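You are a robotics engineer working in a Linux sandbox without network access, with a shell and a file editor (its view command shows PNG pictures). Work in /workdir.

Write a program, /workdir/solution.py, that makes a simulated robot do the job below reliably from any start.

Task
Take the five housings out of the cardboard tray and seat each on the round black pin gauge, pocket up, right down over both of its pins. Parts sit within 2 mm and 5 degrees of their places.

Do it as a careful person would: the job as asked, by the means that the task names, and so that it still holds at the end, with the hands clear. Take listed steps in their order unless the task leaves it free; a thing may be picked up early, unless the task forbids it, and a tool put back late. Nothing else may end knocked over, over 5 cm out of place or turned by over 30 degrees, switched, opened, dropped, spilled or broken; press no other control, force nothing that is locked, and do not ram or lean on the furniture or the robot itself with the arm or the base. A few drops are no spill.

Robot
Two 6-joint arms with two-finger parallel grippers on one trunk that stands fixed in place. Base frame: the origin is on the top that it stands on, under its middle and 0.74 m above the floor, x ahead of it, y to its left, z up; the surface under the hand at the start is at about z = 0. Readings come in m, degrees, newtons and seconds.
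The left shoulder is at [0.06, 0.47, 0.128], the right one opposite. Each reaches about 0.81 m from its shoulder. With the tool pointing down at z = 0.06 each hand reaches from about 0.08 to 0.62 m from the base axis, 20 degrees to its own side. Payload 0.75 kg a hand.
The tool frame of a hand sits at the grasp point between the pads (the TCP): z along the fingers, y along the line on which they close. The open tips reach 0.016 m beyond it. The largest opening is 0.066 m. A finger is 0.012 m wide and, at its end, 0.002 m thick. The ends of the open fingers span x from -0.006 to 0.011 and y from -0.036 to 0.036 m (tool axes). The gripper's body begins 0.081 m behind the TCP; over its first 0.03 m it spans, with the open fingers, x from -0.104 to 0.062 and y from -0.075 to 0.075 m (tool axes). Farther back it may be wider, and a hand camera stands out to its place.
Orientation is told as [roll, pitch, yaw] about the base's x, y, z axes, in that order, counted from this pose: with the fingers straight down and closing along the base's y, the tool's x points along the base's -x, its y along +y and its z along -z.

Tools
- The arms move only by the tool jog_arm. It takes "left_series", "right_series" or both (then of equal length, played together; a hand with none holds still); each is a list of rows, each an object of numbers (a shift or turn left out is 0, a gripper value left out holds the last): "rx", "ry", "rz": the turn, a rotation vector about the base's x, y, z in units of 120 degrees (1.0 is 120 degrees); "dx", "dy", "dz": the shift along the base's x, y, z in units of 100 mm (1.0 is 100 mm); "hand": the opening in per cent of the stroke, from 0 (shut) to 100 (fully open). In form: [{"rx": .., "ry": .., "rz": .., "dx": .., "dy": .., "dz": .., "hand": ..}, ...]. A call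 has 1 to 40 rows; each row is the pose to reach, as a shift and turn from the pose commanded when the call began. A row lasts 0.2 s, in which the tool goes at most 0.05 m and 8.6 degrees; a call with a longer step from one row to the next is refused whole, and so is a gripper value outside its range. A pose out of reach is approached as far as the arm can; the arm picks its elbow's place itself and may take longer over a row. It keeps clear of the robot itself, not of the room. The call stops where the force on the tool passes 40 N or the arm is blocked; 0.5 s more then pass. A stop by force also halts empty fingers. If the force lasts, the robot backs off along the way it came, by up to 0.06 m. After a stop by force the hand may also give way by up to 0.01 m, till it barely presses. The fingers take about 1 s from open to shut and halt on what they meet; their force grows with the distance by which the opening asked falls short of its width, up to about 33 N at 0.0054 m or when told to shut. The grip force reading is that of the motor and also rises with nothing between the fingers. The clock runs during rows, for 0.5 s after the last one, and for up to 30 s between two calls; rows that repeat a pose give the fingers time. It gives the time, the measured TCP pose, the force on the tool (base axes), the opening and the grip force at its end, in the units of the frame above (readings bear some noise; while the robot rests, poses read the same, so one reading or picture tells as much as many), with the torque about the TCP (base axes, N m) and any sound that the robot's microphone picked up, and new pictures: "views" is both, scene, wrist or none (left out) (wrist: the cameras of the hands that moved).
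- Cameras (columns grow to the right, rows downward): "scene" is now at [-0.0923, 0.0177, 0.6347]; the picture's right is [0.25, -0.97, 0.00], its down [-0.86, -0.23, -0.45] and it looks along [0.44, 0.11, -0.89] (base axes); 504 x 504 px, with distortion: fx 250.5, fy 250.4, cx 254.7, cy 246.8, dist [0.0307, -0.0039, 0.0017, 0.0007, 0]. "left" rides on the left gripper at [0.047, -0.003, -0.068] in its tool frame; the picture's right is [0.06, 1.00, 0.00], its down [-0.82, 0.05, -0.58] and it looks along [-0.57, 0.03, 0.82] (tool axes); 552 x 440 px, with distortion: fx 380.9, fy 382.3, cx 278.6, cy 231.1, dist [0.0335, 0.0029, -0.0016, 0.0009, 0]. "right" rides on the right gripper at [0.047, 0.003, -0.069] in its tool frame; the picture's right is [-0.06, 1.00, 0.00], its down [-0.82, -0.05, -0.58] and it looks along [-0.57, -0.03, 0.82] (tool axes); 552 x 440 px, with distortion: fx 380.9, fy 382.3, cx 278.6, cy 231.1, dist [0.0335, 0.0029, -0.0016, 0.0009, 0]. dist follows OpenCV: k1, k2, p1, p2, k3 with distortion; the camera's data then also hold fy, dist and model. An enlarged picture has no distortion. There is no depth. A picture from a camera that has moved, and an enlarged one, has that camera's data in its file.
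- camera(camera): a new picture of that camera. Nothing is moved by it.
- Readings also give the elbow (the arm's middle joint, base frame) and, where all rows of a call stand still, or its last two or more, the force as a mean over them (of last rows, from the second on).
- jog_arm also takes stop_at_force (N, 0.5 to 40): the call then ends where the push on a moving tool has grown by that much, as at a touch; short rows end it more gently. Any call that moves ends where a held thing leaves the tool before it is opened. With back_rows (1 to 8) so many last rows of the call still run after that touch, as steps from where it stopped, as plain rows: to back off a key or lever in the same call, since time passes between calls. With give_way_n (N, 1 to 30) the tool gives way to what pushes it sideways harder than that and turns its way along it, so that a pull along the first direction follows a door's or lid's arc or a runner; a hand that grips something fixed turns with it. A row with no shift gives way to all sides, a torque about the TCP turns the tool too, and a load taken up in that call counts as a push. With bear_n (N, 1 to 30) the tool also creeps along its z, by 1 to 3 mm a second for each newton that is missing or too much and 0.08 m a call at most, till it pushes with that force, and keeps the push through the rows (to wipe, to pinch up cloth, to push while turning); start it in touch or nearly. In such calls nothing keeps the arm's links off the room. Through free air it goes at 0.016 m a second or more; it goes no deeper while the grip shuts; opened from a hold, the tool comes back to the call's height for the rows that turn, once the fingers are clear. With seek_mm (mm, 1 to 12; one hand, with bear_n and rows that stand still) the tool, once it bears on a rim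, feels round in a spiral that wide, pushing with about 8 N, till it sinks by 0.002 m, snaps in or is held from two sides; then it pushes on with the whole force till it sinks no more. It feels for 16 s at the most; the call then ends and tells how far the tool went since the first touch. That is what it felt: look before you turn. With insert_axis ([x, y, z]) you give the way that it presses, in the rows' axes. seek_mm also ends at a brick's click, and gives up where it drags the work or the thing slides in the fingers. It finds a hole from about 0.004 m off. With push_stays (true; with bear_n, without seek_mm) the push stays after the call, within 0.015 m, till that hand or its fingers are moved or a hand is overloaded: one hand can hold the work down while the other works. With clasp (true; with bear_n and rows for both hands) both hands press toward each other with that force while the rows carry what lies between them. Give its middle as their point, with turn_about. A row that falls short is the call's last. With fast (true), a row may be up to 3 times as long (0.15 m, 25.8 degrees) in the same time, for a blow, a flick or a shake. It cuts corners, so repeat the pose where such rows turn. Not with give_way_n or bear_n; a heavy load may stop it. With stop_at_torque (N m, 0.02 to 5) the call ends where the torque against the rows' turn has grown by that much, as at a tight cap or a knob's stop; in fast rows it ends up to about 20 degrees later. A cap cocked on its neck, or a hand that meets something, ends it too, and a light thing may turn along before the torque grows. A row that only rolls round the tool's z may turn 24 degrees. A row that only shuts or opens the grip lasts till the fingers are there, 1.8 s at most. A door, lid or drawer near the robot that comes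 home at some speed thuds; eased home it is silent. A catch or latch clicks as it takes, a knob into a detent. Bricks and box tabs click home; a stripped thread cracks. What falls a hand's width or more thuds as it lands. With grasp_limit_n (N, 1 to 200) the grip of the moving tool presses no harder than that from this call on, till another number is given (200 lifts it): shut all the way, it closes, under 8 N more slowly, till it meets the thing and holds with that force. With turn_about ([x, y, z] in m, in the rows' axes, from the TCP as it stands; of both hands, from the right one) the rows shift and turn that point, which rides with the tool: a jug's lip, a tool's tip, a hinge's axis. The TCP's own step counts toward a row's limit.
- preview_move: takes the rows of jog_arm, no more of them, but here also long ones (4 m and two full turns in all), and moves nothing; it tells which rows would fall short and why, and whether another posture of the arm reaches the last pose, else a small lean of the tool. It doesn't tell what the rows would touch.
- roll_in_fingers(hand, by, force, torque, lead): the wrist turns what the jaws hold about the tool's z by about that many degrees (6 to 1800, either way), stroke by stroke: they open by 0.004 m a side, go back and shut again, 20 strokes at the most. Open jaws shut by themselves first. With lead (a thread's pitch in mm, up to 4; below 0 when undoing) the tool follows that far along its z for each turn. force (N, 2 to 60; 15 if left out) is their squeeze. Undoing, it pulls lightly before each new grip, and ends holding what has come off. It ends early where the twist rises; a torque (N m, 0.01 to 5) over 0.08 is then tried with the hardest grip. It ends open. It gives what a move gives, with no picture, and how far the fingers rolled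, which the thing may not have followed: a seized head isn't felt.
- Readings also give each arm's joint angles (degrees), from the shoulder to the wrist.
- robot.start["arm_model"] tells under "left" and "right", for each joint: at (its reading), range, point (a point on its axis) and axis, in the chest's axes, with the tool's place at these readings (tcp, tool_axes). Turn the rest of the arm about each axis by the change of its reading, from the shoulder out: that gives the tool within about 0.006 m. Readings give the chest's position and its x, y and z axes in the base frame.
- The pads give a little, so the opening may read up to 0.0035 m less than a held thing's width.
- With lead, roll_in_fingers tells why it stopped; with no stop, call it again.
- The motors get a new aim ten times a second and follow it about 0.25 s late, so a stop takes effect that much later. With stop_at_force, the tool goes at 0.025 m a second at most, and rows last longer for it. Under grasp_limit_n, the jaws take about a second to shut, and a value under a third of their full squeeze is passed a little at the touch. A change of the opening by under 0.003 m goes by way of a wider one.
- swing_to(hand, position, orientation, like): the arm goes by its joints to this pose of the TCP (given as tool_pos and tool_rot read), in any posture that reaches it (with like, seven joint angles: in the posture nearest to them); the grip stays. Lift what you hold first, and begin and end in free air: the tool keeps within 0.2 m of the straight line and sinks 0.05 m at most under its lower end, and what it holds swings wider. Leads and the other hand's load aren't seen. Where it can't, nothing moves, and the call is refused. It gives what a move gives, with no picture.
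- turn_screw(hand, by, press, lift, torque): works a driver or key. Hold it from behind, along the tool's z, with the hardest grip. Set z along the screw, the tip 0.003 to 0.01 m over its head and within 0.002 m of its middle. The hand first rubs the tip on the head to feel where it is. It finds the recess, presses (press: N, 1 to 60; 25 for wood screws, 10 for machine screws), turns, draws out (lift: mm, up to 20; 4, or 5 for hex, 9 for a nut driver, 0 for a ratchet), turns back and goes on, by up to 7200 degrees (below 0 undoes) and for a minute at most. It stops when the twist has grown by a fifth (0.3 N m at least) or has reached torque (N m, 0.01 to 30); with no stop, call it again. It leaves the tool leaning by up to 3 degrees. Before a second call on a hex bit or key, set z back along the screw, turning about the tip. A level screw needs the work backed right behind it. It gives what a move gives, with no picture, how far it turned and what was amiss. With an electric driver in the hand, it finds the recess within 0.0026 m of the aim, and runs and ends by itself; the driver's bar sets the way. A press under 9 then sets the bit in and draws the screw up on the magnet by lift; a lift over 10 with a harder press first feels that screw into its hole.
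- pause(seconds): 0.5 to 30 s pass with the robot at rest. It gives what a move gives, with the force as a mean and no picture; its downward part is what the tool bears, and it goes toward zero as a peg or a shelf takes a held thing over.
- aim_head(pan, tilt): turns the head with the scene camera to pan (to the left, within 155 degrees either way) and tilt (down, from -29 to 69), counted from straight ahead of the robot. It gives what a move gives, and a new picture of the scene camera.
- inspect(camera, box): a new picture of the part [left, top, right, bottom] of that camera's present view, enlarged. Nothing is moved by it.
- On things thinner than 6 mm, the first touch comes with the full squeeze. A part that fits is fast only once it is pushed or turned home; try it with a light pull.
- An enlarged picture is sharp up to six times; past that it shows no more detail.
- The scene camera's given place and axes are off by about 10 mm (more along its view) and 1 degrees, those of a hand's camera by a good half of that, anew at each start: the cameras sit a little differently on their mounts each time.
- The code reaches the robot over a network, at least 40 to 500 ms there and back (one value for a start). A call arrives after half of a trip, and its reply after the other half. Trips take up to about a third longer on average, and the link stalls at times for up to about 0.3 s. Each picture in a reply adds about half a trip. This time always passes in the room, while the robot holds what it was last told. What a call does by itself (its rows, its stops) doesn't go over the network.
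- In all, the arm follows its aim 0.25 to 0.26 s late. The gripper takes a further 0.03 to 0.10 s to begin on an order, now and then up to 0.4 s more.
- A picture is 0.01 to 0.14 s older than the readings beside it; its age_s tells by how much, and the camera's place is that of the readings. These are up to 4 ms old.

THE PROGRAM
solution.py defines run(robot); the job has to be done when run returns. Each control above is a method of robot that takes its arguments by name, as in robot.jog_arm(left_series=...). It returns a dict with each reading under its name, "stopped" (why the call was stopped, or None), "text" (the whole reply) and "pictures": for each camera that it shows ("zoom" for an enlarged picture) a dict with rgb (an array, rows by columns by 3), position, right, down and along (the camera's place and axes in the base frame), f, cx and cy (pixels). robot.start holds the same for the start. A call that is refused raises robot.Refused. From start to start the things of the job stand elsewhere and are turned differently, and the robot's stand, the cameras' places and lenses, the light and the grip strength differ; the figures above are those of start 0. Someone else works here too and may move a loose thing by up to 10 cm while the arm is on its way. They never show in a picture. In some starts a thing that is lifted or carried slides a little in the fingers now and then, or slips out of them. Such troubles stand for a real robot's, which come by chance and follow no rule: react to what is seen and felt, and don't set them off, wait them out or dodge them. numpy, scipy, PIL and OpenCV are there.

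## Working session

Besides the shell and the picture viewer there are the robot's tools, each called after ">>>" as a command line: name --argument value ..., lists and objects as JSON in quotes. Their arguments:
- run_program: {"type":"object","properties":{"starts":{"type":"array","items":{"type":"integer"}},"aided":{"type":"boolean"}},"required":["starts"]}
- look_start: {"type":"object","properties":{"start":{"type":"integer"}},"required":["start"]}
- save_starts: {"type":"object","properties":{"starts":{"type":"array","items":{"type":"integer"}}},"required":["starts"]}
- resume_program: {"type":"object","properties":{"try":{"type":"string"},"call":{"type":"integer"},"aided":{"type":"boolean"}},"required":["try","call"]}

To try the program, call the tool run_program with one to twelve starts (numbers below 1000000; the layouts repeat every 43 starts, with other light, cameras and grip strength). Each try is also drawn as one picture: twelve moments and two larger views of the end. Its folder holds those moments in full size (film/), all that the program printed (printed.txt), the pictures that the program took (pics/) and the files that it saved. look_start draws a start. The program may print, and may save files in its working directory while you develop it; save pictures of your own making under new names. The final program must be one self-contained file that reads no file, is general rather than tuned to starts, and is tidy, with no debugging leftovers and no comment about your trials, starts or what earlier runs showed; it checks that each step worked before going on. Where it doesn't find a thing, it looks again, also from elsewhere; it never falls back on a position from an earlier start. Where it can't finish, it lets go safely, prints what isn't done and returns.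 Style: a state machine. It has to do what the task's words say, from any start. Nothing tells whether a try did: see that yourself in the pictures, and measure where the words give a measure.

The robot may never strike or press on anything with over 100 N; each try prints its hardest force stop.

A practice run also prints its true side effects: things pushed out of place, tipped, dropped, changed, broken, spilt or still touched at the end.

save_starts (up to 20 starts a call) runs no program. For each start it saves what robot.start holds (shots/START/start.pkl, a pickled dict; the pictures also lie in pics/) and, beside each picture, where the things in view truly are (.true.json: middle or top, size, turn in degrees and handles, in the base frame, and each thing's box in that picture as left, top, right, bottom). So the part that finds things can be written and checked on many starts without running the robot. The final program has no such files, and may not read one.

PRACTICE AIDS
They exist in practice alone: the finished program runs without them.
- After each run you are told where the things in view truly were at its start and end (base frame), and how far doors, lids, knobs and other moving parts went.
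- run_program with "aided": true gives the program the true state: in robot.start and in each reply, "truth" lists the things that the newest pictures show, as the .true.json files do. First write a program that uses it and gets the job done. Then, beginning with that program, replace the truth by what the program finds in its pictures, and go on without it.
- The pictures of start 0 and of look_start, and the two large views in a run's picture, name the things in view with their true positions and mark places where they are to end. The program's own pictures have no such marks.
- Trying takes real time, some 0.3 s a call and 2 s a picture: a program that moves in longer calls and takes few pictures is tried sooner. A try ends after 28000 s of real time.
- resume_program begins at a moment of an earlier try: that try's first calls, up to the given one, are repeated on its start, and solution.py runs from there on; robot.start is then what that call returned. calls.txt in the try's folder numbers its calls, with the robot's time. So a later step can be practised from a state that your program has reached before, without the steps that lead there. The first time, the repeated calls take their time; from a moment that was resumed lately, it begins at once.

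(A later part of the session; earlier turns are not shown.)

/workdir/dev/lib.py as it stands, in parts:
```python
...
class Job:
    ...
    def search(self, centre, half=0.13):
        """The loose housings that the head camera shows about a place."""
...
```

View /workdir/runs/018_start53/film.png

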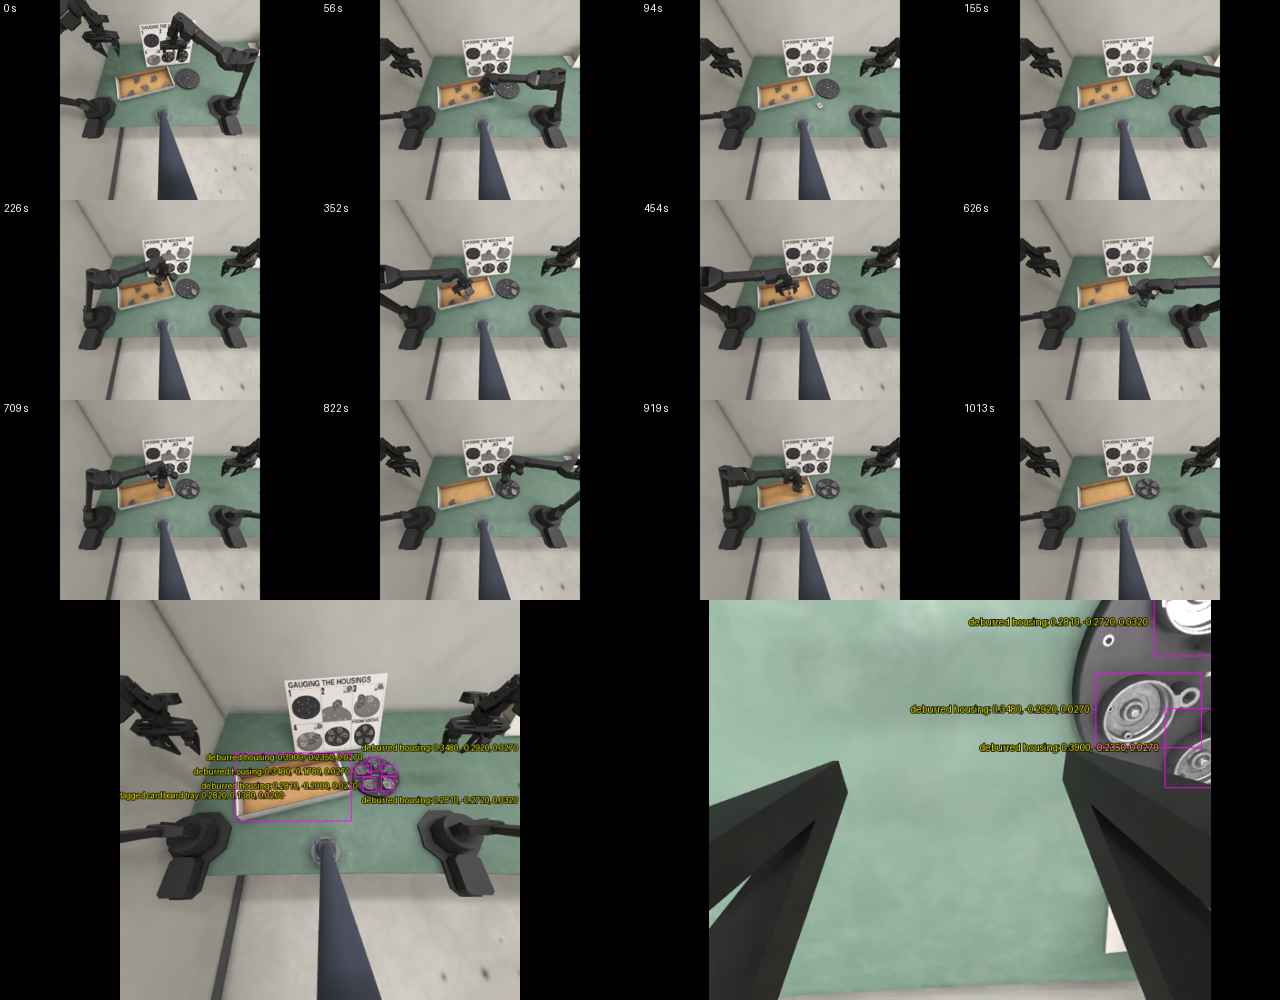

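```bash
cd /workdir && python3 - <<'EOF'
import glob,re,numpy as np
R=[]
for d in sorted(glob.glob('runs/01[67]_*/diag.txt')):
    for l in open(d):
        m=re.search(r'station q([-\d.]+) \[(.*)\]',l)
        if m: R.append([float(m.group(1))]+[float(x) for x in m.group(2).split(',')])
R=np.array(R); print(len(R)); np.set_printoptions(precision=2,suppress=True)
print('q',np.percentile(R[:,0],[0,1,5,50]))
print('xy',np.percentile(np.hypot(R[:,1],R[:,2]),[50,95,99,100]))
print('z',np.percentile(R[:,3],[0,1,50,99,100]))
print('tilt',np.percentile(np.hypot(R[:,4],R[:,5]),[50,95,99,100]))
print('yaw',np.percentile(abs(R[:,6]),[50,95,99,100]))
EOF
head -30 runs/018_start53/calls.txt | tail -12; sed -n '19,30p' runs/017_start53/calls.txt;  sed -n '205,216p' runs/018_start53/calls.txt
```

```text
691
q [-0.18  0.79  0.83  0.86]
xy [0.81 1.26 6.31 6.42]
z [-1.6 -1.5 -0.7  0.5  0.7]
tilt [0.22 0.54 0.81 0.89]
yaw [0.1 0.4 0.5 0.8]
19 34.2 s jog_arm
20 37.1 s jog_arm
21 38.9 s jog_arm
22 40.8 s jog_arm
23 40.9 s camera
24 43.8 s jog_arm
25 45.6 s jog_arm
26 45.7 s camera
27 48.2 s jog_arm
28 50.1 s jog_arm
29 51.9 s jog_arm
30 52.0 s camera
19 34.3 s jog_arm
20 37.2 s jog_arm
21 39.1 s jog_arm
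22 40.9 s jog_arm
23 41.0 s camera
24 44.0 s jog_arm
25 45.8 s jog_arm
26 45.9 s camera
27 48.5 s jog_arm
28 50.4 s jog_arm
29 52.3 s jog_arm
30 52.4 s camera
205 385.8 s camera
206 387.6 s jog_arm
207 387.7 s camera
208 391.8 s jog_arm
209 391.9 s camera
210 394.9 s jog_arm
211 396.9 s jog_arm
212 398.7 s jog_arm
213 399.6 s swing_to
214 402.0 s jog_arm
215 408.0 s jog_arm
216 409.3 s pause
```

```bash
cd /workdir && grep -H "station q" runs/01[67]_*/diag.txt | awk '{split($4,a,"q"); if (a[2]<0.78) print}' | cut -c1-150; grep -H "station q" runs/01[67]_*/diag.txt | python3 -c "
import sys,re
for l in sys.stdin:
    v=[float(x) for x in re.search(r'\[([-\d.,]+)\]$',l.strip()).group(1).split(',')]
    if (v[0]**2+v[1]**2)**.5>1.8: print(l.strip())
"
```

```text
runs/016_start45/diag.txt:[100]     station q0.85 [-0.0,-0.1,-0.5,0.1,0.0,-0.0]
runs/016_start45/diag.txt:[133]     station q0.85 [0.0,-0.1,-0.5,0.1,0.0,-0.0]
runs/016_start45/diag.txt:[183]     station q0.85 [-0.0,-0.1,-0.5,0.1,-0.0,0.0]
runs/016_start45/diag.txt:[183]     station q0.86 [-0.2,0.2,-0.0,-0.0,-0.4,0.1]
runs/016_start45/diag.txt:[216]     station q0.85 [0.0,-0.1,-0.5,0.1,-0.0,0.0]
runs/016_start45/diag.txt:[216]     station q0.86 [-0.2,0.2,0.0,-0.0,-0.4,0.1]
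runs/016_start45/diag.txt:[263]     station q0.85 [-0.1,-0.1,-0.4,0.0,0.0,-0.0]
runs/016_start45/diag.txt:[263]     station q0.86 [-0.2,0.2,0.0,-0.0,-0.4,0.1]
runs/016_start45/diag.txt:[263]     station q0.85 [0.3,0.3,0.2,-0.2,0.3,0.2]
runs/016_start45/diag.txt:[300]     station q0.85 [0.1,-0.1,-0.6,0.1,-0.0,0.0]
runs/016_start45/diag.txt:[300]     station q0.86 [-0.2,0.2,0.0,-0.1,-0.4,0.1]
runs/016_start45/diag.txt:[300]     station q0.85 [0.4,0.2,0.1,-0.2,0.2,0.2]
runs/016_start45/diag.txt:[359]     station q0.85 [0.0,-0.1,-0.5,0.1,-0.0,0.0]
runs/016_start45/diag.txt:[359]     station q0.86 [-0.2,0.2,0.0,-0.0,-0.4,0.1]
runs/016_start45/diag.txt:[359]     station q0.85 [0.3,0.3,0.2,-0.2,0.3,0.2]
runs/016_start45/diag.txt:[359]     station q0.85 [0.8,-0.3,-0.9,-0.3,0.3,-0.1]
runs/016_start45/diag.txt:[393]     station q0.84 [0.1,-0.1,-0.6,0.2,-0.0,0.0]
runs/016_start45/diag.txt:[393]     station q0.86 [-0.1,0.2,-0.1,-0.0,-0.4,0.1]
runs/016_start45/diag.txt:[393]     station q0.85 [0.4,0.2,0.0,-0.2,0.2,0.2]
runs/016_start45/diag.txt:[393]     station q0.85 [0.6,-0.2,-0.7,-0.3,0.4,-0.1]
runs/016_start45/diag.txt:[442]     station q0.85 [0.1,-0.1,-0.6,0.2,-0.0,0.0]
runs/016_start45/diag.txt:[442]     station q0.86 [-0.1,0.1,-0.2,-0.0,-0.4,0.0]
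runs/016_start45/diag.txt:[442]     station q0.85 [0.4,0.2,-0.1,-0.2,0.2,0.2]
runs/016_start45/diag.txt:[442]     station q0.85 [0.8,-0.3,-0.9,-0.3,0.3,-0.1]
runs/016_start45/diag.txt:[442]     station q0.87 [-0.1,0.2,0.5,-0.6,-0.0,-0.3]
runs/016_start46/diag.txt:[96]     station q0.87 [1.1,-0.4,-1.3,0.1,-0.0,-0.2]
runs/016_start46/diag.txt:[134]     station q0.87 [1.1,-0.4,-1.3,0.1,-0.0,-0.2]
runs/016_start46/diag.txt:[186]     station q0.87 [1.2,-0.4,-1.5,0.1,-0.1,-0.2]
runs/016_start46/diag.txt:[186]     station q0.86 [1.1,-0.6,-1.1,-0.1,-0.3,-0.0]
runs/016_start46/diag.txt:[222]     station q0.87 [1.3,-0.5,-1.5,0.1,-0.1,-0.1]
runs/016_start46/diag.txt:[222]     station q0.86 [1.1,-0.6,-1.1,-0.1,-0.3,0.0]
runs/016_start46/diag.txt:[273]     station q0.87 [1.2,-0.4,-1.4,0.0,-0.1,-0.2]
runs/016_start46/diag.txt:[273]     station q0.86 [1.0,-0.5,-1.0,-0.1,-0.3,0.0]
runs/016_start46/diag.txt:[273]     station q0.86 [0.5,0.0,-0.8,0.1,-0.0,-0.0]
runs/016_start46/diag.txt:[306]     station q0.87 [1.2,-0.5,-1.5,0.1,-0.1,-0.1]
runs/016_start46/diag.txt:[306]     station q0.86 [0.9,-0.5,-0.9,-0.0,-0.3,0.0]
runs/016_start46/diag.txt:[306]     station q0.86 [0.4,0.1,-0.8,0.1,0.0,-0.0]
runs/016_start46/diag.txt:[365]     station q0.87 [1.1,-0.4,-1.3,0.1,-0.1,-0.2]
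runs/016_start46/diag.txt:[365]     station q0.86 [1.0,-0.5,-1.0,-0.0,-0.3,0.0]
runs/016_start46/diag.txt:[365]     station q0.86 [0.5,0.0,-0.8,0.1,0.1,-0.0]
runs/016_start46/diag.txt:[365]     station q0.86 [0.9,-0.6,-1.2,0.0,0.1,-0.3]
runs/016_start46/diag.txt:[404]     station q0.87 [1.2,-0.4,-1.4,0.1,-0.1,-0.1]
runs/016_start46/diag.txt:[404]     station q0.86 [1.1,-0.6,-1.1,-0.0,-0.3,0.0]
runs/016_start46/diag.txt:[404]     station q0.86 [0.6,-0.1,-1.1,0.1,-0.0,-0.0]
runs/016_start46/diag.txt:[404]     station q0.86 [0.9,-0.6,-1.2,-0.0,0.1,-0.3]
runs/016_start46/diag.txt:[467]     station q0.87 [1.2,-0.5,-1.5,0.1,-0.1,-0.1]
runs/016_start46/diag.txt:[467]     station q0.86 [1.0,-0.5,-1.0,-0.0,-0.3,0.0]
runs/016_start46/diag.txt:[467]     station q0.86 [0.6,-0.1,-1.1,0.1,-0.0,0.0]
runs/016_start46/diag.txt:[467]     station q0.86 [1.0,-0.7,-1.4,-0.1,0.1,-0.3]
runs/016_start46/diag.txt:[467]     station q0.87 [0.4,0.1,-0.4,-0.2,0.0,0.1]
runs/016_start47/diag.txt:[102]     station q0.85 [0.7,0.1,-1.1,0.1,0.1,-0.5]
runs/016_start47/diag.txt:[138]     station q0.85 [0.8,0.1,-1.3,0.2,-0.0,-0.4]
runs/016_start47/diag.txt:[153]     station q0.85 [0.7,0.1,-1.1,0.1,0.0,-0.5]
runs/016_start47/diag.txt:[189]     station q0.85 [0.8,0.1,-1.3,0.2,-0.0,-0.4]
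runs/016_start47/diag.txt:[244]     station q0.85 [0.8,0.1,-1.3,0.1,-0.0,-0.4]
runs/016_start47/diag.txt:[244]     station q0.87 [0.8,0.1,-0.6,0.1,-0.2,-0.1]
runs/016_start47/diag.txt:[280]     station q0.85 [0.8,0.1,-1.3,0.2,-0.0,-0.4]
runs/016_start47/diag.txt:[280]     station q0.87 [0.8,0.1,-0.7,0.1,-0.3,-0.1]
runs/016_start47/diag.txt:[332]     station q0.85 [0.7,0.1,-1.1,0.2,-0.0,-0.4]
runs/016_start47/diag.txt:[332]     station q0.87 [0.8,0.1,-0.7,0.1,-0.2,-0.1]
runs/016_start47/diag.txt:[332]     station q0.86 [0.4,-0.2,-1.0,0.1,0.2,0.2]
runs/016_start47/diag.txt:[366]     station q0.85 [0.9,0.1,-1.3,0.2,-0.1,-0.4]
runs/016_start47/diag.txt:[366]     station q0.87 [0.8,0.1,-0.7,0.1,-0.3,-0.1]
runs/016_start47/diag.txt:[366]     station q0.86 [0.4,-0.2,-1.0,0.0,0.2,0.2]
runs/016_start47/diag.txt:[422]     station q0.85 [0.8,0.1,-1.3,0.2,-0.1,-0.4]
runs/016_start47/diag.txt:[422]     station q0.87 [0.9,0.1,-0.7,0.1,-0.3,-0.1]
runs/016_start47/diag.txt:[422]     station q0.86 [0.3,-0.2,-1.0,0.0,0.2,0.2]
runs/016_start47/diag.txt:[422]     station q0.86 [0.6,0.0,-1.0,-0.1,0.2,0.4]
runs/016_start47/diag.txt:[446]     station q0.85 [0.9,0.1,-1.3,0.2,-0.1,-0.4]
runs/016_start47/diag.txt:[446]     station q0.87 [0.8,0.1,-0.6,0.1,-0.3,-0.1]
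runs/016_start47/diag.txt:[446]     station q0.86 [0.4,-0.2,-1.0,0.1,0.2,0.2]
runs/016_start47/diag.txt:[446]     station q0.86 [0.6,0.0,-1.1,-0.1,0.2,0.5]
runs/016_start47/diag.txt:[481]     station q0.85 [0.8,0.1,-1.3,0.2,-0.0,-0.4]
runs/016_start47/diag.txt:[481]     station q0.87 [0.8,0.1,-0.6,0.1,-0.3,-0.1]
runs/016_start47/diag.txt:[481]     station q0.86 [0.4,-0.2,-1.0,0.0,0.2,0.2]
runs/016_start47/diag.txt:[481]     station q0.86 [0.6,0.0,-1.0,-0.1,0.2,0.5]
runs/016_start47/diag.txt:[532]     station q0.85 [0.8,0.1,-1.3,0.2,-0.1,-0.4]
runs/016_start47/diag.txt:[532]     station q0.87 [0.9,0.0,-0.8,0.1,-0.3,-0.1]
runs/016_start47/diag.txt:[532]     station q0.86 [0.3,-0.2,-1.0,0.0,0.2,0.2]
runs/016_start47/diag.txt:[532]     station q0.86 [0.6,0.0,-1.1,-0.1,0.2,0.4]
runs/016_start47/diag.txt:[532]     station q0.87 [0.2,0.1,-0.3,-0.3,-0.0,0.1]
runs/016_start48/diag.txt:[98]     station q0.86 [0.9,-0.3,-1.3,0.1,-0.1,0.1]
runs/016_start48/diag.txt:[137]     station q0.86 [1.0,-0.4,-1.4,-0.0,-0.0,0.1]
runs/016_start48/diag.txt:[186]     station q0.86 [1.0,-0.4,-1.3,0.1,-0.1,0.1]
runs/016_start48/diag.txt:[186]     station q0.87 [1.0,-0.1,-1.0,0.2,-0.6,-0.1]
runs/016_start48/diag.txt:[219]     station q0.86 [1.0,-0.4,-1.4,0.0,-0.1,0.2]
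runs/016_start48/diag.txt:[219]     station q0.87 [1.0,-0.1,-1.0,0.2,-0.6,-0.1]
runs/016_start48/diag.txt:[268]     station q0.86 [1.0,-0.4,-1.4,0.1,-0.1,0.1]
runs/016_start48/diag.txt:[268]     station q0.87 [1.0,-0.1,-1.0,0.2,-0.5,-0.1]
runs/016_start48/diag.txt:[268]     station q0.86 [0.6,-0.0,-1.2,0.0,-0.0,0.3]
runs/016_start48/diag.txt:[301]     station q0.86 [1.0,-0.4,-1.3,0.0,-0.1,0.1]
runs/016_start48/diag.txt:[301]     station q0.87 [1.0,-0.1,-1.0,0.2,-0.6,-0.1]
runs/016_start48/diag.txt:[301]     station q0.86 [0.6,-0.0,-1.2,0.1,-0.0,0.3]
runs/016_start48/diag.txt:[351]     station q0.86 [1.0,-0.4,-1.4,0.1,-0.1,0.2]
runs/016_start48/diag.txt:[351]     station q0.87 [1.0,-0.1,-1.1,0.2,-0.6,-0.1]
runs/016_start48/diag.txt:[351]     station q0.86 [0.6,0.0,-1.1,0.1,-0.0,0.3]
runs/016_start48/diag.txt:[351]     station q0.85 [0.6,-0.1,-0.8,0.0,0.1,0.5]
runs/016_start48/diag.txt:[385]     station q0.86 [1.0,-0.4,-1.4,0.1,-0.1,0.1]
runs/016_start48/diag.txt:[385]     station q0.87 [1.0,-0.1,-1.1,0.2,-0.6,-0.1]
runs/016_start48/diag.txt:[385]     station q0.86 [0.5,0.1,-1.0,0.2,-0.0,0.3]
runs/016_start48/diag.txt:[385]     station q0.86 [0.6,-0.1,-0.9,0.0,0.1,0.5]
runs/016_start48/diag.txt:[433]     station q0.86 [1.1,-0.5,-1.5,0.0,-0.1,0.1]
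runs/016_start48/diag.txt:[433]     station q0.87 [1.0,-0.1,-1.1,0.2,-0.5,-0.1]
runs/016_start48/diag.txt:[433]     station q0.86 [0.6,-0.0,-1.3,0.1,-0.0,0.2]
runs/016_start48/diag.txt:[433]     station q0.86 [0.7,-0.2,-1.1,0.0,0.1,0.5]
runs/016_start48/diag.txt:[433]     station q0.86 [0.7,-0.0,-0.9,-0.4,-0.2,0.2]
runs/016_start49/diag.txt:[103]     station q0.87 [1.0,-0.1,-1.3,0.1,-0.1,-0.1]
runs/016_start49/diag.txt:[140]     station q0.87 [0.9,-0.0,-1.2,0.1,-0.1,-0.1]
runs/016_start49/diag.txt:[191]     station q0.87 [1.1,-0.1,-1.4,0.1,-0.1,-0.1]
runs/016_start49/diag.txt:[191]     station q0.87 [0.9,0.1,-0.6,-0.1,-0.4,0.0]
runs/016_start49/diag.txt:[227]     station q0.87 [1.0,-0.1,-1.3,0.1,-0.1,-0.1]
runs/016_start49/diag.txt:[227]     station q0.87 [0.8,0.1,-0.5,-0.1,-0.3,0.0]
runs/016_start49/diag.txt:[277]     station q0.87 [1.1,-0.1,-1.4,0.1,-0.2,-0.0]
runs/016_start49/diag.txt:[277]     station q0.87 [0.7,0.2,-0.4,-0.0,-0.4,0.0]
runs/016_start49/diag.txt:[277]     station q0.87 [0.9,0.0,-0.8,0.1,-0.1,0.3]
runs/016_start49/diag.txt:[312]     station q0.87 [1.0,-0.1,-1.3,0.1,-0.1,-0.0]
runs/016_start49/diag.txt:[312]     station q0.87 [0.7,0.2,-0.3,-0.1,-0.3,0.0]
runs/016_start49/diag.txt:[312]     station q0.87 [0.8,0.0,-0.7,0.1,-0.0,0.3]
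runs/016_start49/diag.txt:[360]     station q0.87 [1.0,-0.1,-1.3,0.1,-0.1,-0.0]
runs/016_start49/diag.txt:[360]     station q0.87 [0.7,0.2,-0.4,-0.1,-0.3,0.0]
runs/016_start49/diag.txt:[360]     station q0.87 [0.9,-0.0,-0.8,0.1,-0.1,0.3]
runs/016_start49/diag.txt:[360]     station q0.85 [0.8,-0.0,-0.8,-0.0,0.0,0.4]
runs/016_start49/diag.txt:[394]     station q0.87 [1.0,-0.1,-1.3,0.1,-0.1,-0.0]
runs/016_start49/diag.txt:[394]     station q0.87 [0.9,0.1,-0.6,-0.1,-0.3,0.0]
runs/016_start49/diag.txt:[394]     station q0.87 [0.8,0.0,-0.7,0.1,-0.0,0.3]
runs/016_start49/diag.txt:[394]     station q0.86 [1.0,-0.1,-1.1,-0.0,0.0,0.4]
runs/016_start49/diag.txt:[442]     station q0.87 [1.1,-0.1,-1.4,0.1,-0.1,-0.0]
runs/016_start49/diag.txt:[442]     station q0.87 [1.0,0.0,-0.7,-0.1,-0.4,0.0]
runs/016_start49/diag.txt:[442]     station q0.87 [0.8,0.0,-0.7,0.2,-0.1,0.3]
runs/016_start49/diag.txt:[442]     station q0.85 [0.9,-0.1,-1.0,-0.1,0.0,0.4]
runs/016_start49/diag.txt:[442]     station q0.88 [0.4,0.1,-0.3,-0.4,0.0,-0.0]
runs/016_start50/diag.txt:[70]     station q0.84 [0.9,-0.1,-1.4,0.1,-0.0,0.1]
runs/016_start50/diag.txt:[109]     station q0.84 [0.9,-0.1,-1.4,0.1,-0.0,0.1]
runs/016_start50/diag.txt:[164]     station q0.84 [1.0,-0.2,-1.6,0.1,-0.1,0.1]
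runs/016_start50/diag.txt:[164]     station q0.86 [0.8,0.3,-0.4,0.3,-0.5,0.3]
runs/016_start50/diag.txt:[198]     station q0.84 [1.0,-0.1,-1.5,0.1,-0.1,0.1]
runs/016_start50/diag.txt:[198]     station q0.86 [0.7,0.3,-0.3,0.3,-0.5,0.3]
runs/016_start50/diag.txt:[253]     station q0.84 [1.0,-0.1,-1.6,0.1,-0.1,0.1]
runs/016_start50/diag.txt:[253]     station q0.86 [0.7,0.3,-0.3,0.2,-0.5,0.3]
runs/016_start50/diag.txt:[253]     station q0.85 [0.8,-0.1,-1.1,-0.0,0.0,0.2]
runs/016_start50/diag.txt:[288]     station q0.84 [0.9,-0.1,-1.4,0.1,-0.0,0.1]
runs/016_start50/diag.txt:[288]     station q0.86 [0.8,0.2,-0.4,0.2,-0.5,0.3]
runs/016_start50/diag.txt:[288]     station q0.85 [0.8,-0.1,-1.1,-0.0,0.0,0.2]
runs/016_start50/diag.txt:[351]     station q0.84 [0.9,-0.1,-1.5,0.1,-0.1,0.1]
runs/016_start50/diag.txt:[351]     station q0.86 [0.8,0.2,-0.5,0.2,-0.5,0.3]
runs/016_start50/diag.txt:[351]     station q0.85 [0.8,-0.1,-1.1,-0.0,0.0,0.2]
runs/016_start50/diag.txt:[351]     station q0.85 [0.6,-0.0,-1.0,-0.0,0.0,-0.3]
runs/016_start50/diag.txt:[386]     station q0.84 [0.9,-0.0,-1.3,0.1,-0.0,0.1]
runs/016_start50/diag.txt:[386]     station q0.86 [0.8,0.3,-0.4,0.3,-0.5,0.3]
runs/016_start50/diag.txt:[386]     station q0.85 [0.8,-0.1,-1.1,-0.1,0.1,0.2]
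runs/016_start50/diag.txt:[386]     station q0.85 [0.5,0.1,-0.9,-0.0,0.0,-0.3]
runs/016_start50/diag.txt:[453]     station q0.84 [0.9,-0.1,-1.5,0.1,-0.1,0.1]
runs/016_start50/diag.txt:[453]     station q0.86 [0.7,0.3,-0.3,0.3,-0.5,0.3]
runs/016_start50/diag.txt:[453]     station q0.85 [0.8,-0.1,-1.1,-0.0,0.0,0.2]
runs/016_start50/diag.txt:[453]     station q0.85 [0.7,-0.0,-1.0,-0.0,0.0,-0.3]
runs/016_start50/diag.txt:[453]     station q0.86 [0.4,0.2,-0.4,-0.2,-0.2,-0.3]
runs/016_start52/diag.txt:[65]     station q0.81 [0.4,0.7,0.2,0.4,-0.8,0.0]
runs/016_start52/diag.txt:[103]     station q0.81 [0.4,0.7,0.1,0.4,-0.7,0.0]
runs/016_start52/diag.txt:[151]     station q0.81 [0.3,0.7,0.2,0.4,-0.8,0.0]
runs/016_start52/diag.txt:[151]     station q0.79 [0.2,-0.2,-1.0,0.1,0.3,0.0]
runs/016_start52/diag.txt:[186]     station q0.81 [0.3,0.8,0.4,0.4,-0.7,0.0]
runs/016_start52/diag.txt:[186]     station q0.79 [0.2,-0.2,-1.0,0.1,0.3,0.0]
runs/016_start52/diag.txt:[234]     station q0.81 [0.3,0.7,0.2,0.4,-0.7,0.0]
runs/016_start52/diag.txt:[234]     station q0.79 [0.2,-0.3,-1.1,0.0,0.3,-0.0]
runs/016_start52/diag.txt:[234]     station q0.82 [0.8,-0.2,-1.4,0.1,-0.0,-0.4]
runs/016_start52/diag.txt:[251]     station q0.81 [0.3,0.7,0.2,0.4,-0.7,0.0]
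runs/016_start52/diag.txt:[251]     station q0.79 [0.2,-0.2,-1.0,0.0,0.3,-0.0]
runs/016_start52/diag.txt:[251]     station q0.82 [0.8,-0.1,-1.2,0.2,0.0,-0.4]
runs/016_start52/diag.txt:[285]     station q0.81 [0.3,0.7,0.2,0.4,-0.7,0.0]
runs/016_start52/diag.txt:[285]     station q0.79 [0.2,-0.2,-1.0,0.0,0.3,-0.0]
runs/016_start52/diag.txt:[285]     station q0.82 [0.8,-0.2,-1.3,0.2,-0.0,-0.3]
runs/016_start52/diag.txt:[335]     station q0.81 [0.3,0.8,0.3,0.4,-0.8,0.0]
runs/016_start52/diag.txt:[335]     station q0.79 [0.2,-0.2,-1.0,0.1,0.3,-0.0]
runs/016_start52/diag.txt:[335]     station q0.82 [0.8,-0.2,-1.3,0.1,-0.0,-0.4]
runs/016_start52/diag.txt:[335]     station q0.80 [0.4,-0.0,-1.0,0.1,0.3,0.1]
runs/016_start52/diag.txt:[358]     station q0.81 [0.3,0.7,0.2,0.4,-0.7,0.0]
runs/016_start52/diag.txt:[358]     station q0.79 [0.2,-0.2,-1.0,0.0,0.3,-0.0]
runs/016_start52/diag.txt:[358]     station q0.82 [0.7,-0.1,-1.2,0.2,0.0,-0.4]
runs/016_start52/diag.txt:[358]     station q0.80 [0.4,-0.0,-1.0,0.2,0.3,0.1]
runs/016_start52/diag.txt:[390]     station q0.81 [0.3,0.7,0.2,0.4,-0.7,0.0]
runs/016_start52/diag.txt:[390]     station q0.79 [0.2,-0.2,-1.0,0.1,0.3,0.0]
runs/016_start52/diag.txt:[390]     station q0.82 [0.8,-0.2,-1.3,0.2,-0.0,-0.4]
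runs/016_start52/diag.txt:[390]     station q0.80 [0.4,-0.0,-1.0,0.1,0.3,0.1]
runs/016_start52/diag.txt:[439]     station q0.81 [0.3,0.7,0.2,0.4,-0.7,0.0]
runs/016_start52/diag.txt:[439]     station q0.79 [0.2,-0.3,-1.1,0.1,0.3,-0.0]
runs/016_start52/diag.txt:[439]     station q0.82 [0.8,-0.1,-1.3,0.2,0.0,-0.4]
runs/016_start52/diag.txt:[439]     station q0.80 [0.4,-0.1,-1.0,0.1,0.3,0.1]
runs/016_start52/diag.txt:[439]     station q0.83 [0.8,-0.1,-1.0,-0.5,-0.1,-0.8]
runs/016_start54/diag.txt:[102]     station q0.85 [0.8,0.3,-0.5,0.1,0.1,0.1]
runs/016_start54/diag.txt:[137]     station q0.86 [0.8,0.2,-0.6,0.1,0.1,0.0]
runs/016_start54/diag.txt:[187]     station q0.85 [0.8,0.2,-0.7,0.1,-0.0,0.1]
< truncated lines 192-527 >
...63/diag.txt:[174]     station q0.86 [1.0,0.0,-0.7,0.0,-0.4,0.2]
runs/017_start63/diag.txt:[202]     station q0.87 [0.8,0.2,-0.9,0.2,-0.2,0.1]
runs/017_start63/diag.txt:[202]     station q0.86 [1.1,-0.0,-0.8,0.0,-0.4,0.2]
runs/017_start63/diag.txt:[243]     station q0.87 [0.8,0.2,-1.0,0.2,-0.2,0.1]
runs/017_start63/diag.txt:[243]     station q0.86 [1.1,-0.1,-0.9,-0.0,-0.3,0.2]
runs/017_start63/diag.txt:[243]     station q0.85 [0.5,0.1,-0.5,-0.0,-0.0,0.4]
runs/017_start63/diag.txt:[275]     station q0.87 [0.9,0.1,-1.0,0.3,-0.2,0.2]
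runs/017_start63/diag.txt:[275]     station q0.86 [1.2,-0.1,-0.9,0.0,-0.4,0.2]
runs/017_start63/diag.txt:[275]     station q0.85 [0.6,0.1,-0.6,-0.0,-0.0,0.4]
runs/017_start63/diag.txt:[325]     station q0.87 [0.8,0.1,-1.0,0.2,-0.1,0.1]
runs/017_start63/diag.txt:[325]     station q0.86 [1.2,-0.1,-0.9,0.0,-0.4,0.2]
runs/017_start63/diag.txt:[325]     station q0.85 [0.6,0.1,-0.7,-0.1,-0.0,0.4]
runs/017_start63/diag.txt:[325]     station q0.86 [0.6,0.1,-0.6,-0.0,0.1,0.6]
runs/017_start63/diag.txt:[360]     station q0.87 [0.9,0.1,-1.0,0.2,-0.2,0.2]
runs/017_start63/diag.txt:[360]     station q0.86 [1.1,-0.0,-0.9,0.0,-0.4,0.2]
runs/017_start63/diag.txt:[360]     station q0.85 [0.6,0.1,-0.6,-0.1,-0.0,0.4]
runs/017_start63/diag.txt:[360]     station q0.86 [0.8,-0.0,-0.8,-0.1,0.1,0.6]
runs/017_start63/diag.txt:[385]     station q0.87 [0.8,0.2,-0.9,0.2,-0.1,0.1]
runs/017_start63/diag.txt:[385]     station q0.86 [1.2,-0.1,-1.0,0.0,-0.4,0.2]
runs/017_start63/diag.txt:[385]     station q0.85 [0.6,0.1,-0.6,-0.0,-0.0,0.4]
runs/017_start63/diag.txt:[385]     station q0.86 [0.8,-0.0,-0.8,-0.1,0.1,0.6]
runs/017_start63/diag.txt:[406]     station q0.87 [0.8,0.2,-0.9,0.2,-0.1,0.1]
runs/017_start63/diag.txt:[406]     station q0.86 [1.3,-0.1,-1.1,-0.0,-0.4,0.2]
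runs/017_start63/diag.txt:[406]     station q0.85 [0.5,0.2,-0.4,0.0,-0.0,0.4]
runs/017_start63/diag.txt:[406]     station q0.86 [0.6,0.1,-0.6,-0.0,0.1,0.6]
runs/017_start63/diag.txt:[446]     station q0.87 [0.9,0.1,-1.0,0.2,-0.2,0.1]
runs/017_start63/diag.txt:[446]     station q0.86 [1.2,-0.1,-1.0,-0.0,-0.4,0.2]
runs/017_start63/diag.txt:[446]     station q0.85 [0.6,0.1,-0.6,-0.0,-0.0,0.4]
runs/017_start63/diag.txt:[446]     station q0.86 [0.7,0.0,-0.7,-0.0,0.1,0.6]
runs/017_start63/diag.txt:[446]     station q0.87 [0.3,0.2,-0.2,-0.3,-0.2,-0.1]
runs/017_start64/diag.txt:[92]     station q0.87 [1.0,-0.1,-1.1,0.1,0.0,0.0]
runs/017_start64/diag.txt:[117]     station q0.87 [1.0,-0.1,-1.1,0.1,-0.0,0.0]
runs/017_start64/diag.txt:[146]     station q0.87 [0.9,-0.0,-0.9,0.1,0.1,-0.0]
runs/017_start64/diag.txt:[195]     station q0.88 [1.1,-0.1,-1.2,0.1,-0.0,0.1]
runs/017_start64/diag.txt:[195]     station q0.86 [0.8,0.1,-0.5,-0.0,-0.3,-0.1]
runs/017_start64/diag.txt:[223]     station q0.87 [1.0,-0.1,-1.0,0.1,0.0,0.0]
runs/017_start64/diag.txt:[223]     station q0.86 [0.9,0.0,-0.6,-0.1,-0.3,-0.1]
runs/017_start64/diag.txt:[249]     station q0.87 [1.1,-0.1,-1.2,0.2,-0.0,0.1]
runs/017_start64/diag.txt:[249]     station q0.86 [0.8,0.1,-0.5,-0.1,-0.2,-0.1]
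runs/017_start64/diag.txt:[280]     station q0.87 [1.0,-0.1,-1.1,0.1,-0.0,0.0]
runs/017_start64/diag.txt:[280]     station q0.87 [0.9,0.0,-0.6,-0.1,-0.2,-0.1]
runs/017_start64/diag.txt:[318]     station q0.87 [1.1,-0.1,-1.1,0.1,-0.0,0.0]
runs/017_start64/diag.txt:[318]     station q0.87 [0.9,-0.0,-0.7,-0.1,-0.3,-0.1]
runs/017_start64/diag.txt:[318]     station q0.86 [0.8,0.1,-0.7,0.1,-0.0,0.1]
runs/017_start64/diag.txt:[340]     station q0.87 [1.1,-0.1,-1.2,0.1,-0.1,0.1]
runs/017_start64/diag.txt:[340]     station q0.87 [0.9,0.0,-0.6,-0.0,-0.2,-0.1]
runs/017_start64/diag.txt:[340]     station q0.86 [0.8,0.1,-0.7,0.1,-0.0,0.1]
runs/017_start64/diag.txt:[368]     station q0.87 [1.1,-0.1,-1.2,0.2,-0.1,0.1]
runs/017_start64/diag.txt:[368]     station q0.86 [0.8,0.1,-0.5,-0.1,-0.2,-0.1]
runs/017_start64/diag.txt:[368]     station q0.87 [0.7,0.1,-0.6,0.1,0.0,0.1]
runs/017_start64/diag.txt:[415]     station q0.87 [1.1,-0.1,-1.3,0.2,-0.1,0.1]
runs/017_start64/diag.txt:[415]     station q0.86 [1.0,-0.0,-0.7,-0.1,-0.3,-0.1]
runs/017_start64/diag.txt:[415]     station q0.86 [0.9,0.0,-0.8,0.1,-0.0,0.1]
runs/017_start64/diag.txt:[415]     station q0.85 [0.7,-0.0,-0.9,-0.0,0.1,0.2]
runs/017_start64/diag.txt:[446]     station q0.87 [1.0,-0.1,-1.1,0.1,-0.0,0.0]
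runs/017_start64/diag.txt:[446]     station q0.87 [0.9,0.0,-0.6,-0.0,-0.3,-0.1]
runs/017_start64/diag.txt:[446]     station q0.86 [0.8,0.1,-0.7,0.2,-0.0,0.1]
runs/017_start64/diag.txt:[446]     station q0.85 [0.6,0.0,-0.7,-0.0,0.1,0.1]
runs/017_start64/diag.txt:[493]     station q0.87 [1.1,-0.1,-1.2,0.2,-0.1,0.1]
runs/017_start64/diag.txt:[493]     station q0.87 [0.9,0.1,-0.6,-0.0,-0.3,-0.1]
runs/017_start64/diag.txt:[493]     station q0.86 [0.9,0.0,-0.9,0.1,-0.0,0.0]
runs/017_start64/diag.txt:[493]     station q0.85 [0.5,0.1,-0.6,-0.0,0.2,0.2]
runs/017_start64/diag.txt:[493]     station q0.87 [0.5,-0.1,-0.2,-0.6,-0.0,-0.2]
runs/017_start65/diag.txt:[118]     station q0.85 [0.4,0.6,-0.1,0.1,0.0,0.0]
runs/017_start65/diag.txt:[152]     station q0.85 [0.4,0.6,-0.1,0.1,0.0,0.0]
runs/017_start65/diag.txt:[184]     station q0.85 [0.3,0.7,-0.1,0.1,0.0,0.0]
runs/017_start65/diag.txt:[228]     station q0.85 [0.4,0.6,-0.1,0.1,0.0,-0.0]
runs/017_start65/diag.txt:[228]     station q0.83 [0.7,0.5,-0.2,0.2,-0.5,0.1]
runs/017_start65/diag.txt:[256]     station q0.85 [0.1,0.8,0.3,0.2,0.0,-0.0]
runs/017_start65/diag.txt:[256]     station q0.83 [0.6,0.5,-0.1,0.2,-0.5,0.1]
runs/017_start65/diag.txt:[287]     station q0.85 [0.3,0.7,0.0,0.2,-0.0,0.0]
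runs/017_start65/diag.txt:[287]     station q0.83 [0.7,0.5,-0.2,0.2,-0.5,0.1]
runs/017_start65/diag.txt:[350]     station q0.85 [0.3,0.7,0.0,0.2,-0.1,0.0]
runs/017_start65/diag.txt:[350]     station q0.84 [0.7,0.5,-0.2,0.2,-0.5,0.1]
runs/017_start65/diag.txt:[378]     station q0.85 [0.2,0.7,0.1,0.1,-0.0,-0.0]
runs/017_start65/diag.txt:[378]     station q0.83 [0.6,0.6,-0.1,0.2,-0.5,0.1]
runs/017_start65/diag.txt:[404]     station q0.85 [0.2,0.8,0.2,0.1,0.0,-0.0]
runs/017_start65/diag.txt:[404]     station q0.83 [0.6,0.6,-0.1,0.2,-0.5,0.1]
runs/017_start65/diag.txt:[430]     station q0.85 [0.2,0.8,0.2,0.1,-0.0,-0.0]
runs/017_start65/diag.txt:[430]     station q0.83 [0.5,0.6,0.0,0.2,-0.4,0.1]
runs/017_start65/diag.txt:[456]     station q0.85 [0.2,0.7,0.2,0.1,0.0,-0.0]
runs/017_start65/diag.txt:[456]     station q0.83 [0.8,0.5,-0.3,0.2,-0.5,0.1]
runs/017_start65/diag.txt:[482]     station q0.85 [0.3,0.7,0.1,0.2,-0.0,0.0]
runs/017_start65/diag.txt:[482]     station q0.84 [0.7,0.5,-0.3,0.2,-0.5,0.0]
runs/017_start65/diag.txt:[508]     station q0.85 [0.3,0.7,-0.0,0.2,-0.0,0.0]
runs/017_start65/diag.txt:[508]     station q0.83 [0.7,0.5,-0.2,0.2,-0.5,0.1]
runs/017_start65/diag.txt:[534]     station q0.85 [0.4,0.6,-0.1,0.1,-0.0,0.0]
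runs/017_start65/diag.txt:[534]     station q0.83 [0.7,0.5,-0.2,0.2,-0.5,0.1]
runs/017_start65/diag.txt:[560]     station q0.85 [0.3,0.7,0.0,0.1,0.0,-0.0]
runs/017_start65/diag.txt:[560]     station q0.83 [0.7,0.5,-0.2,0.2,-0.5,0.1]
runs/017_start65/diag.txt:[586]     station q0.85 [0.4,0.7,-0.1,0.3,-0.1,0.0]
runs/017_start65/diag.txt:[586]     station q0.83 [0.7,0.5,-0.2,0.2,-0.5,0.1]
runs/017_start65/diag.txt:[612]     station q0.85 [0.3,0.7,0.0,0.2,-0.0,0.0]
runs/017_start65/diag.txt:[612]     station q0.83 [0.7,0.5,-0.2,0.2,-0.5,0.1]
runs/017_start65/diag.txt:[638]     station q0.85 [0.3,0.7,0.0,0.2,-0.0,0.0]
runs/017_start65/diag.txt:[638]     station q0.83 [0.7,0.5,-0.2,0.2,-0.5,0.1]
runs/017_start65/diag.txt:[664]     station q0.85 [0.3,0.6,-0.0,0.1,0.0,-0.0]
runs/017_start65/diag.txt:[664]     station q0.83 [0.6,0.6,-0.1,0.2,-0.5,0.1]
runs/017_start65/diag.txt:[690]     station q0.85 [0.3,0.7,0.1,0.2,-0.0,0.0]
runs/017_start65/diag.txt:[690]     station q0.83 [0.7,0.5,-0.2,0.2,-0.5,0.1]
runs/017_start65/diag.txt:[716]     station q0.85 [0.4,0.6,-0.2,0.2,-0.1,0.0]
runs/017_start65/diag.txt:[716]     station q0.84 [0.8,0.4,-0.4,0.1,-0.5,0.0]
runs/017_start65/diag.txt:[742]     station q0.85 [0.3,0.7,-0.0,0.1,-0.0,-0.0]
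runs/017_start65/diag.txt:[742]     station q0.83 [0.7,0.5,-0.2,0.2,-0.5,0.1]
runs/017_start65/diag.txt:[768]     station q0.85 [0.4,0.7,-0.1,0.2,-0.0,0.0]
runs/017_start65/diag.txt:[768]     station q0.83 [0.8,0.5,-0.3,0.2,-0.5,0.1]
runs/017_start65/diag.txt:[794]     station q0.85 [0.3,0.7,0.1,0.1,-0.0,0.0]
runs/017_start65/diag.txt:[794]     station q0.83 [0.7,0.5,-0.3,0.2,-0.5,0.1]
runs/017_start65/diag.txt:[820]     station q0.85 [0.4,0.7,-0.1,0.2,-0.1,0.1]
runs/017_start65/diag.txt:[820]     station q0.84 [0.8,0.5,-0.3,0.2,-0.5,0.0]
runs/017_start65/diag.txt:[846]     station q0.85 [0.3,0.7,0.0,0.2,-0.0,0.0]
runs/017_start65/diag.txt:[846]     station q0.83 [0.8,0.4,-0.3,0.2,-0.5,0.0]
runs/017_start65/diag.txt:[872]     station q0.85 [0.3,0.7,-0.0,0.2,-0.0,-0.0]
runs/017_start65/diag.txt:[872]     station q0.83 [0.8,0.4,-0.3,0.2,-0.5,0.1]
runs/017_start66/diag.txt:[92]     station q0.87 [1.1,-0.1,-1.1,0.3,-0.2,-0.0]
runs/017_start66/diag.txt:[125]     station q0.87 [1.1,-0.1,-1.0,0.3,-0.1,-0.1]
runs/017_start66/diag.txt:[170]     station q0.87 [1.0,-0.1,-1.0,0.3,-0.1,-0.1]
runs/017_start66/diag.txt:[170]     station q0.88 [0.9,0.1,-0.6,0.1,-0.4,-0.0]
runs/017_start66/diag.txt:[199]     station q0.87 [1.0,-0.1,-1.0,0.3,-0.1,-0.1]
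runs/017_start66/diag.txt:[199]     station q0.87 [1.0,0.0,-0.7,0.1,-0.3,-0.0]
runs/017_start66/diag.txt:[242]     station q0.87 [1.0,-0.1,-1.0,0.2,-0.1,-0.1]
runs/017_start66/diag.txt:[242]     station q0.88 [0.9,0.1,-0.6,0.1,-0.3,-0.0]
runs/017_start66/diag.txt:[242]     station q0.85 [1.0,-0.0,-0.9,0.1,-0.1,0.2]
runs/017_start66/diag.txt:[271]     station q0.87 [1.1,-0.1,-1.1,0.3,-0.1,-0.1]
runs/017_start66/diag.txt:[271]     station q0.88 [1.1,-0.1,-0.9,0.0,-0.4,-0.0]
runs/017_start66/diag.txt:[271]     station q0.85 [1.0,-0.0,-0.9,0.1,-0.1,0.3]
runs/017_start66/diag.txt:[318]     station q0.87 [1.1,-0.1,-1.1,0.3,-0.1,-0.1]
runs/017_start66/diag.txt:[318]     station q0.88 [0.9,0.1,-0.6,0.1,-0.3,-0.0]
runs/017_start66/diag.txt:[318]     station q0.85 [0.9,0.0,-0.7,0.1,-0.0,0.2]
runs/017_start66/diag.txt:[318]     station q0.86 [0.5,0.1,-0.8,0.0,0.1,0.0]
runs/017_start66/diag.txt:[349]     station q0.87 [1.1,-0.1,-1.1,0.3,-0.1,-0.1]
runs/017_start66/diag.txt:[349]     station q0.88 [1.1,-0.0,-0.8,0.1,-0.3,-0.0]
runs/017_start66/diag.txt:[349]     station q0.85 [1.0,-0.1,-0.9,0.1,-0.1,0.2]
runs/017_start66/diag.txt:[349]     station q0.86 [0.5,0.1,-0.8,0.0,0.1,0.0]
runs/017_start66/diag.txt:[387]     station q0.87 [1.1,-0.1,-1.2,0.3,-0.1,-0.1]
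runs/017_start66/diag.txt:[387]     station q0.87 [0.9,0.1,-0.6,0.1,-0.3,-0.0]
runs/017_start66/diag.txt:[387]     station q0.85 [1.0,-0.0,-0.9,0.1,-0.1,0.2]
runs/017_start66/diag.txt:[387]     station q0.86 [0.6,0.0,-0.9,-0.0,0.1,-0.0]
runs/017_start66/diag.txt:[387]     station q0.88 [0.2,0.1,-0.4,-0.4,-0.2,0.3]
runs/017_start67/diag.txt:[52]     station q0.88 [0.9,-0.0,-0.8,0.1,-0.1,-0.1]
runs/017_start67/diag.txt:[68]     station q0.88 [0.9,0.0,-0.7,0.1,-0.1,-0.0]
runs/017_start67/diag.txt:[99]     station q0.88 [0.9,0.0,-0.7,0.2,-0.1,-0.0]
runs/017_start67/diag.txt:[150]     station q0.88 [1.0,-0.0,-0.8,0.1,-0.1,-0.0]
runs/017_start67/diag.txt:[150]     station q0.86 [0.8,0.2,-0.4,0.1,-0.4,-0.2]
runs/017_start67/diag.txt:[182]     station q0.88 [0.9,0.0,-0.7,0.2,-0.1,-0.0]
runs/017_start67/diag.txt:[182]     station q0.85 [0.8,0.2,-0.4,0.1,-0.4,-0.2]
runs/017_start67/diag.txt:[224]     station q0.88 [1.0,-0.0,-0.8,0.1,-0.1,-0.0]
runs/017_start67/diag.txt:[224]     station q0.85 [0.7,0.2,-0.4,0.1,-0.4,-0.2]
runs/017_start67/diag.txt:[224]     station q0.86 [0.5,0.1,-0.2,-0.0,-0.1,0.3]
runs/017_start67/diag.txt:[251]     station q0.88 [0.8,0.1,-0.6,0.2,-0.1,-0.0]
runs/017_start67/diag.txt:[251]     station q0.86 [0.8,0.1,-0.4,0.0,-0.4,-0.2]
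runs/017_start67/diag.txt:[251]     station q0.86 [0.5,0.2,-0.1,0.0,-0.0,0.3]
runs/017_start67/diag.txt:[289]     station q0.88 [0.9,0.0,-0.7,0.2,-0.1,-0.0]
runs/017_start67/diag.txt:[289]     station q0.85 [0.7,0.2,-0.3,0.1,-0.4,-0.1]
runs/017_start67/diag.txt:[289]     station q0.86 [0.6,0.1,-0.3,-0.0,-0.1,0.3]
runs/017_start67/diag.txt:[289]     station q0.84 [0.9,-0.5,-0.8,-0.1,0.2,-0.0]
runs/017_start67/diag.txt:[317]     station q0.88 [0.9,0.0,-0.7,0.2,-0.1,0.0]
runs/017_start67/diag.txt:[317]     station q0.85 [0.8,0.2,-0.4,0.1,-0.4,-0.2]
runs/017_start67/diag.txt:[317]     station q0.86 [0.6,0.1,-0.3,0.0,-0.1,0.3]
runs/017_start67/diag.txt:[317]     station q0.84 [0.8,-0.4,-0.8,-0.1,0.2,-0.0]
runs/017_start67/diag.txt:[357]     station q0.88 [0.9,0.0,-0.7,0.2,-0.1,-0.0]
runs/017_start67/diag.txt:[357]     station q0.85 [0.7,0.2,-0.3,0.1,-0.4,-0.1]
runs/017_start67/diag.txt:[357]     station q0.85 [0.6,0.1,-0.4,0.0,-0.1,0.3]
runs/017_start67/diag.txt:[357]     station q0.84 [0.9,-0.5,-0.8,-0.2,0.2,-0.0]
runs/017_start67/diag.txt:[357]     station q0.84 [0.3,0.1,-0.2,-0.8,-0.1,-0.1]
runs/017_start53/diag.txt:[520]     station q0.88 [6.3,0.3,-1.2,-0.1,-0.0,-0.2]
runs/017_start53/diag.txt:[565]     station q0.88 [6.3,0.3,-1.2,-0.1,-0.1,-0.2]
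runs/017_start53/diag.txt:[565]     station q0.87 [6.0,0.9,-0.1,0.0,-0.4,0.2]
runs/017_start53/diag.txt:[614]     station q0.88 [6.3,0.3,-1.2,-0.1,-0.1,-0.2]
runs/017_start53/diag.txt:[614]     station q0.87 [6.0,0.8,-0.2,0.0,-0.4,0.2]
runs/017_start53/diag.txt:[614]     station q0.87 [6.1,0.7,-0.8,-0.1,-0.0,-0.0]
runs/017_start53/diag.txt:[647]     station q0.88 [6.3,0.3,-1.2,-0.1,-0.1,-0.2]
runs/017_start53/diag.txt:[647]     station q0.87 [5.9,0.9,-0.1,0.0,-0.4,0.2]
runs/017_start53/diag.txt:[647]     station q0.87 [6.1,0.8,-0.7,-0.1,-0.0,-0.0]
runs/017_start53/diag.txt:[689]     station q0.88 [6.3,0.3,-1.1,-0.2,-0.0,-0.2]
runs/017_start53/diag.txt:[689]     station q0.87 [6.0,0.9,-0.1,0.0,-0.4,0.1]
runs/017_start53/diag.txt:[689]     station q0.87 [6.1,0.7,-0.7,-0.1,-0.0,-0.1]
runs/017_start53/diag.txt:[689]     station q0.87 [6.4,0.5,-0.9,0.0,-0.0,0.1]
runs/017_start53/diag.txt:[737]     station q0.88 [6.3,0.4,-1.1,-0.1,-0.0,-0.2]
runs/017_start53/diag.txt:[737]     station q0.87 [6.0,0.8,-0.2,0.0,-0.4,0.2]
runs/017_start53/diag.txt:[737]     station q0.87 [6.1,0.8,-0.7,-0.2,-0.0,-0.0]
runs/017_start53/diag.txt:[737]     station q0.87 [6.3,0.5,-0.7,0.0,-0.0,0.1]
runs/017_start53/diag.txt:[781]     station q0.88 [6.3,0.3,-1.1,-0.2,-0.1,-0.2]
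runs/017_start53/diag.txt:[781]     station q0.87 [5.9,0.9,-0.1,0.0,-0.4,0.2]
runs/017_start53/diag.txt:[781]     station q0.87 [6.1,0.7,-0.8,-0.1,-0.0,-0.1]
runs/017_start53/diag.txt:[781]     station q0.87 [6.3,0.5,-0.8,0.0,-0.0,0.1]
runs/017_start53/diag.txt:[839]     station q0.88 [6.4,0.3,-1.3,-0.1,-0.1,-0.2]
runs/017_start53/diag.txt:[839]     station q0.87 [5.9,0.9,0.0,-0.0,-0.4,0.2]
runs/017_start53/diag.txt:[839]     station q0.87 [6.1,0.8,-0.7,-0.1,-0.1,-0.0]
runs/017_start53/diag.txt:[839]     station q0.87 [6.4,0.4,-0.9,0.0,-0.0,0.1]
```

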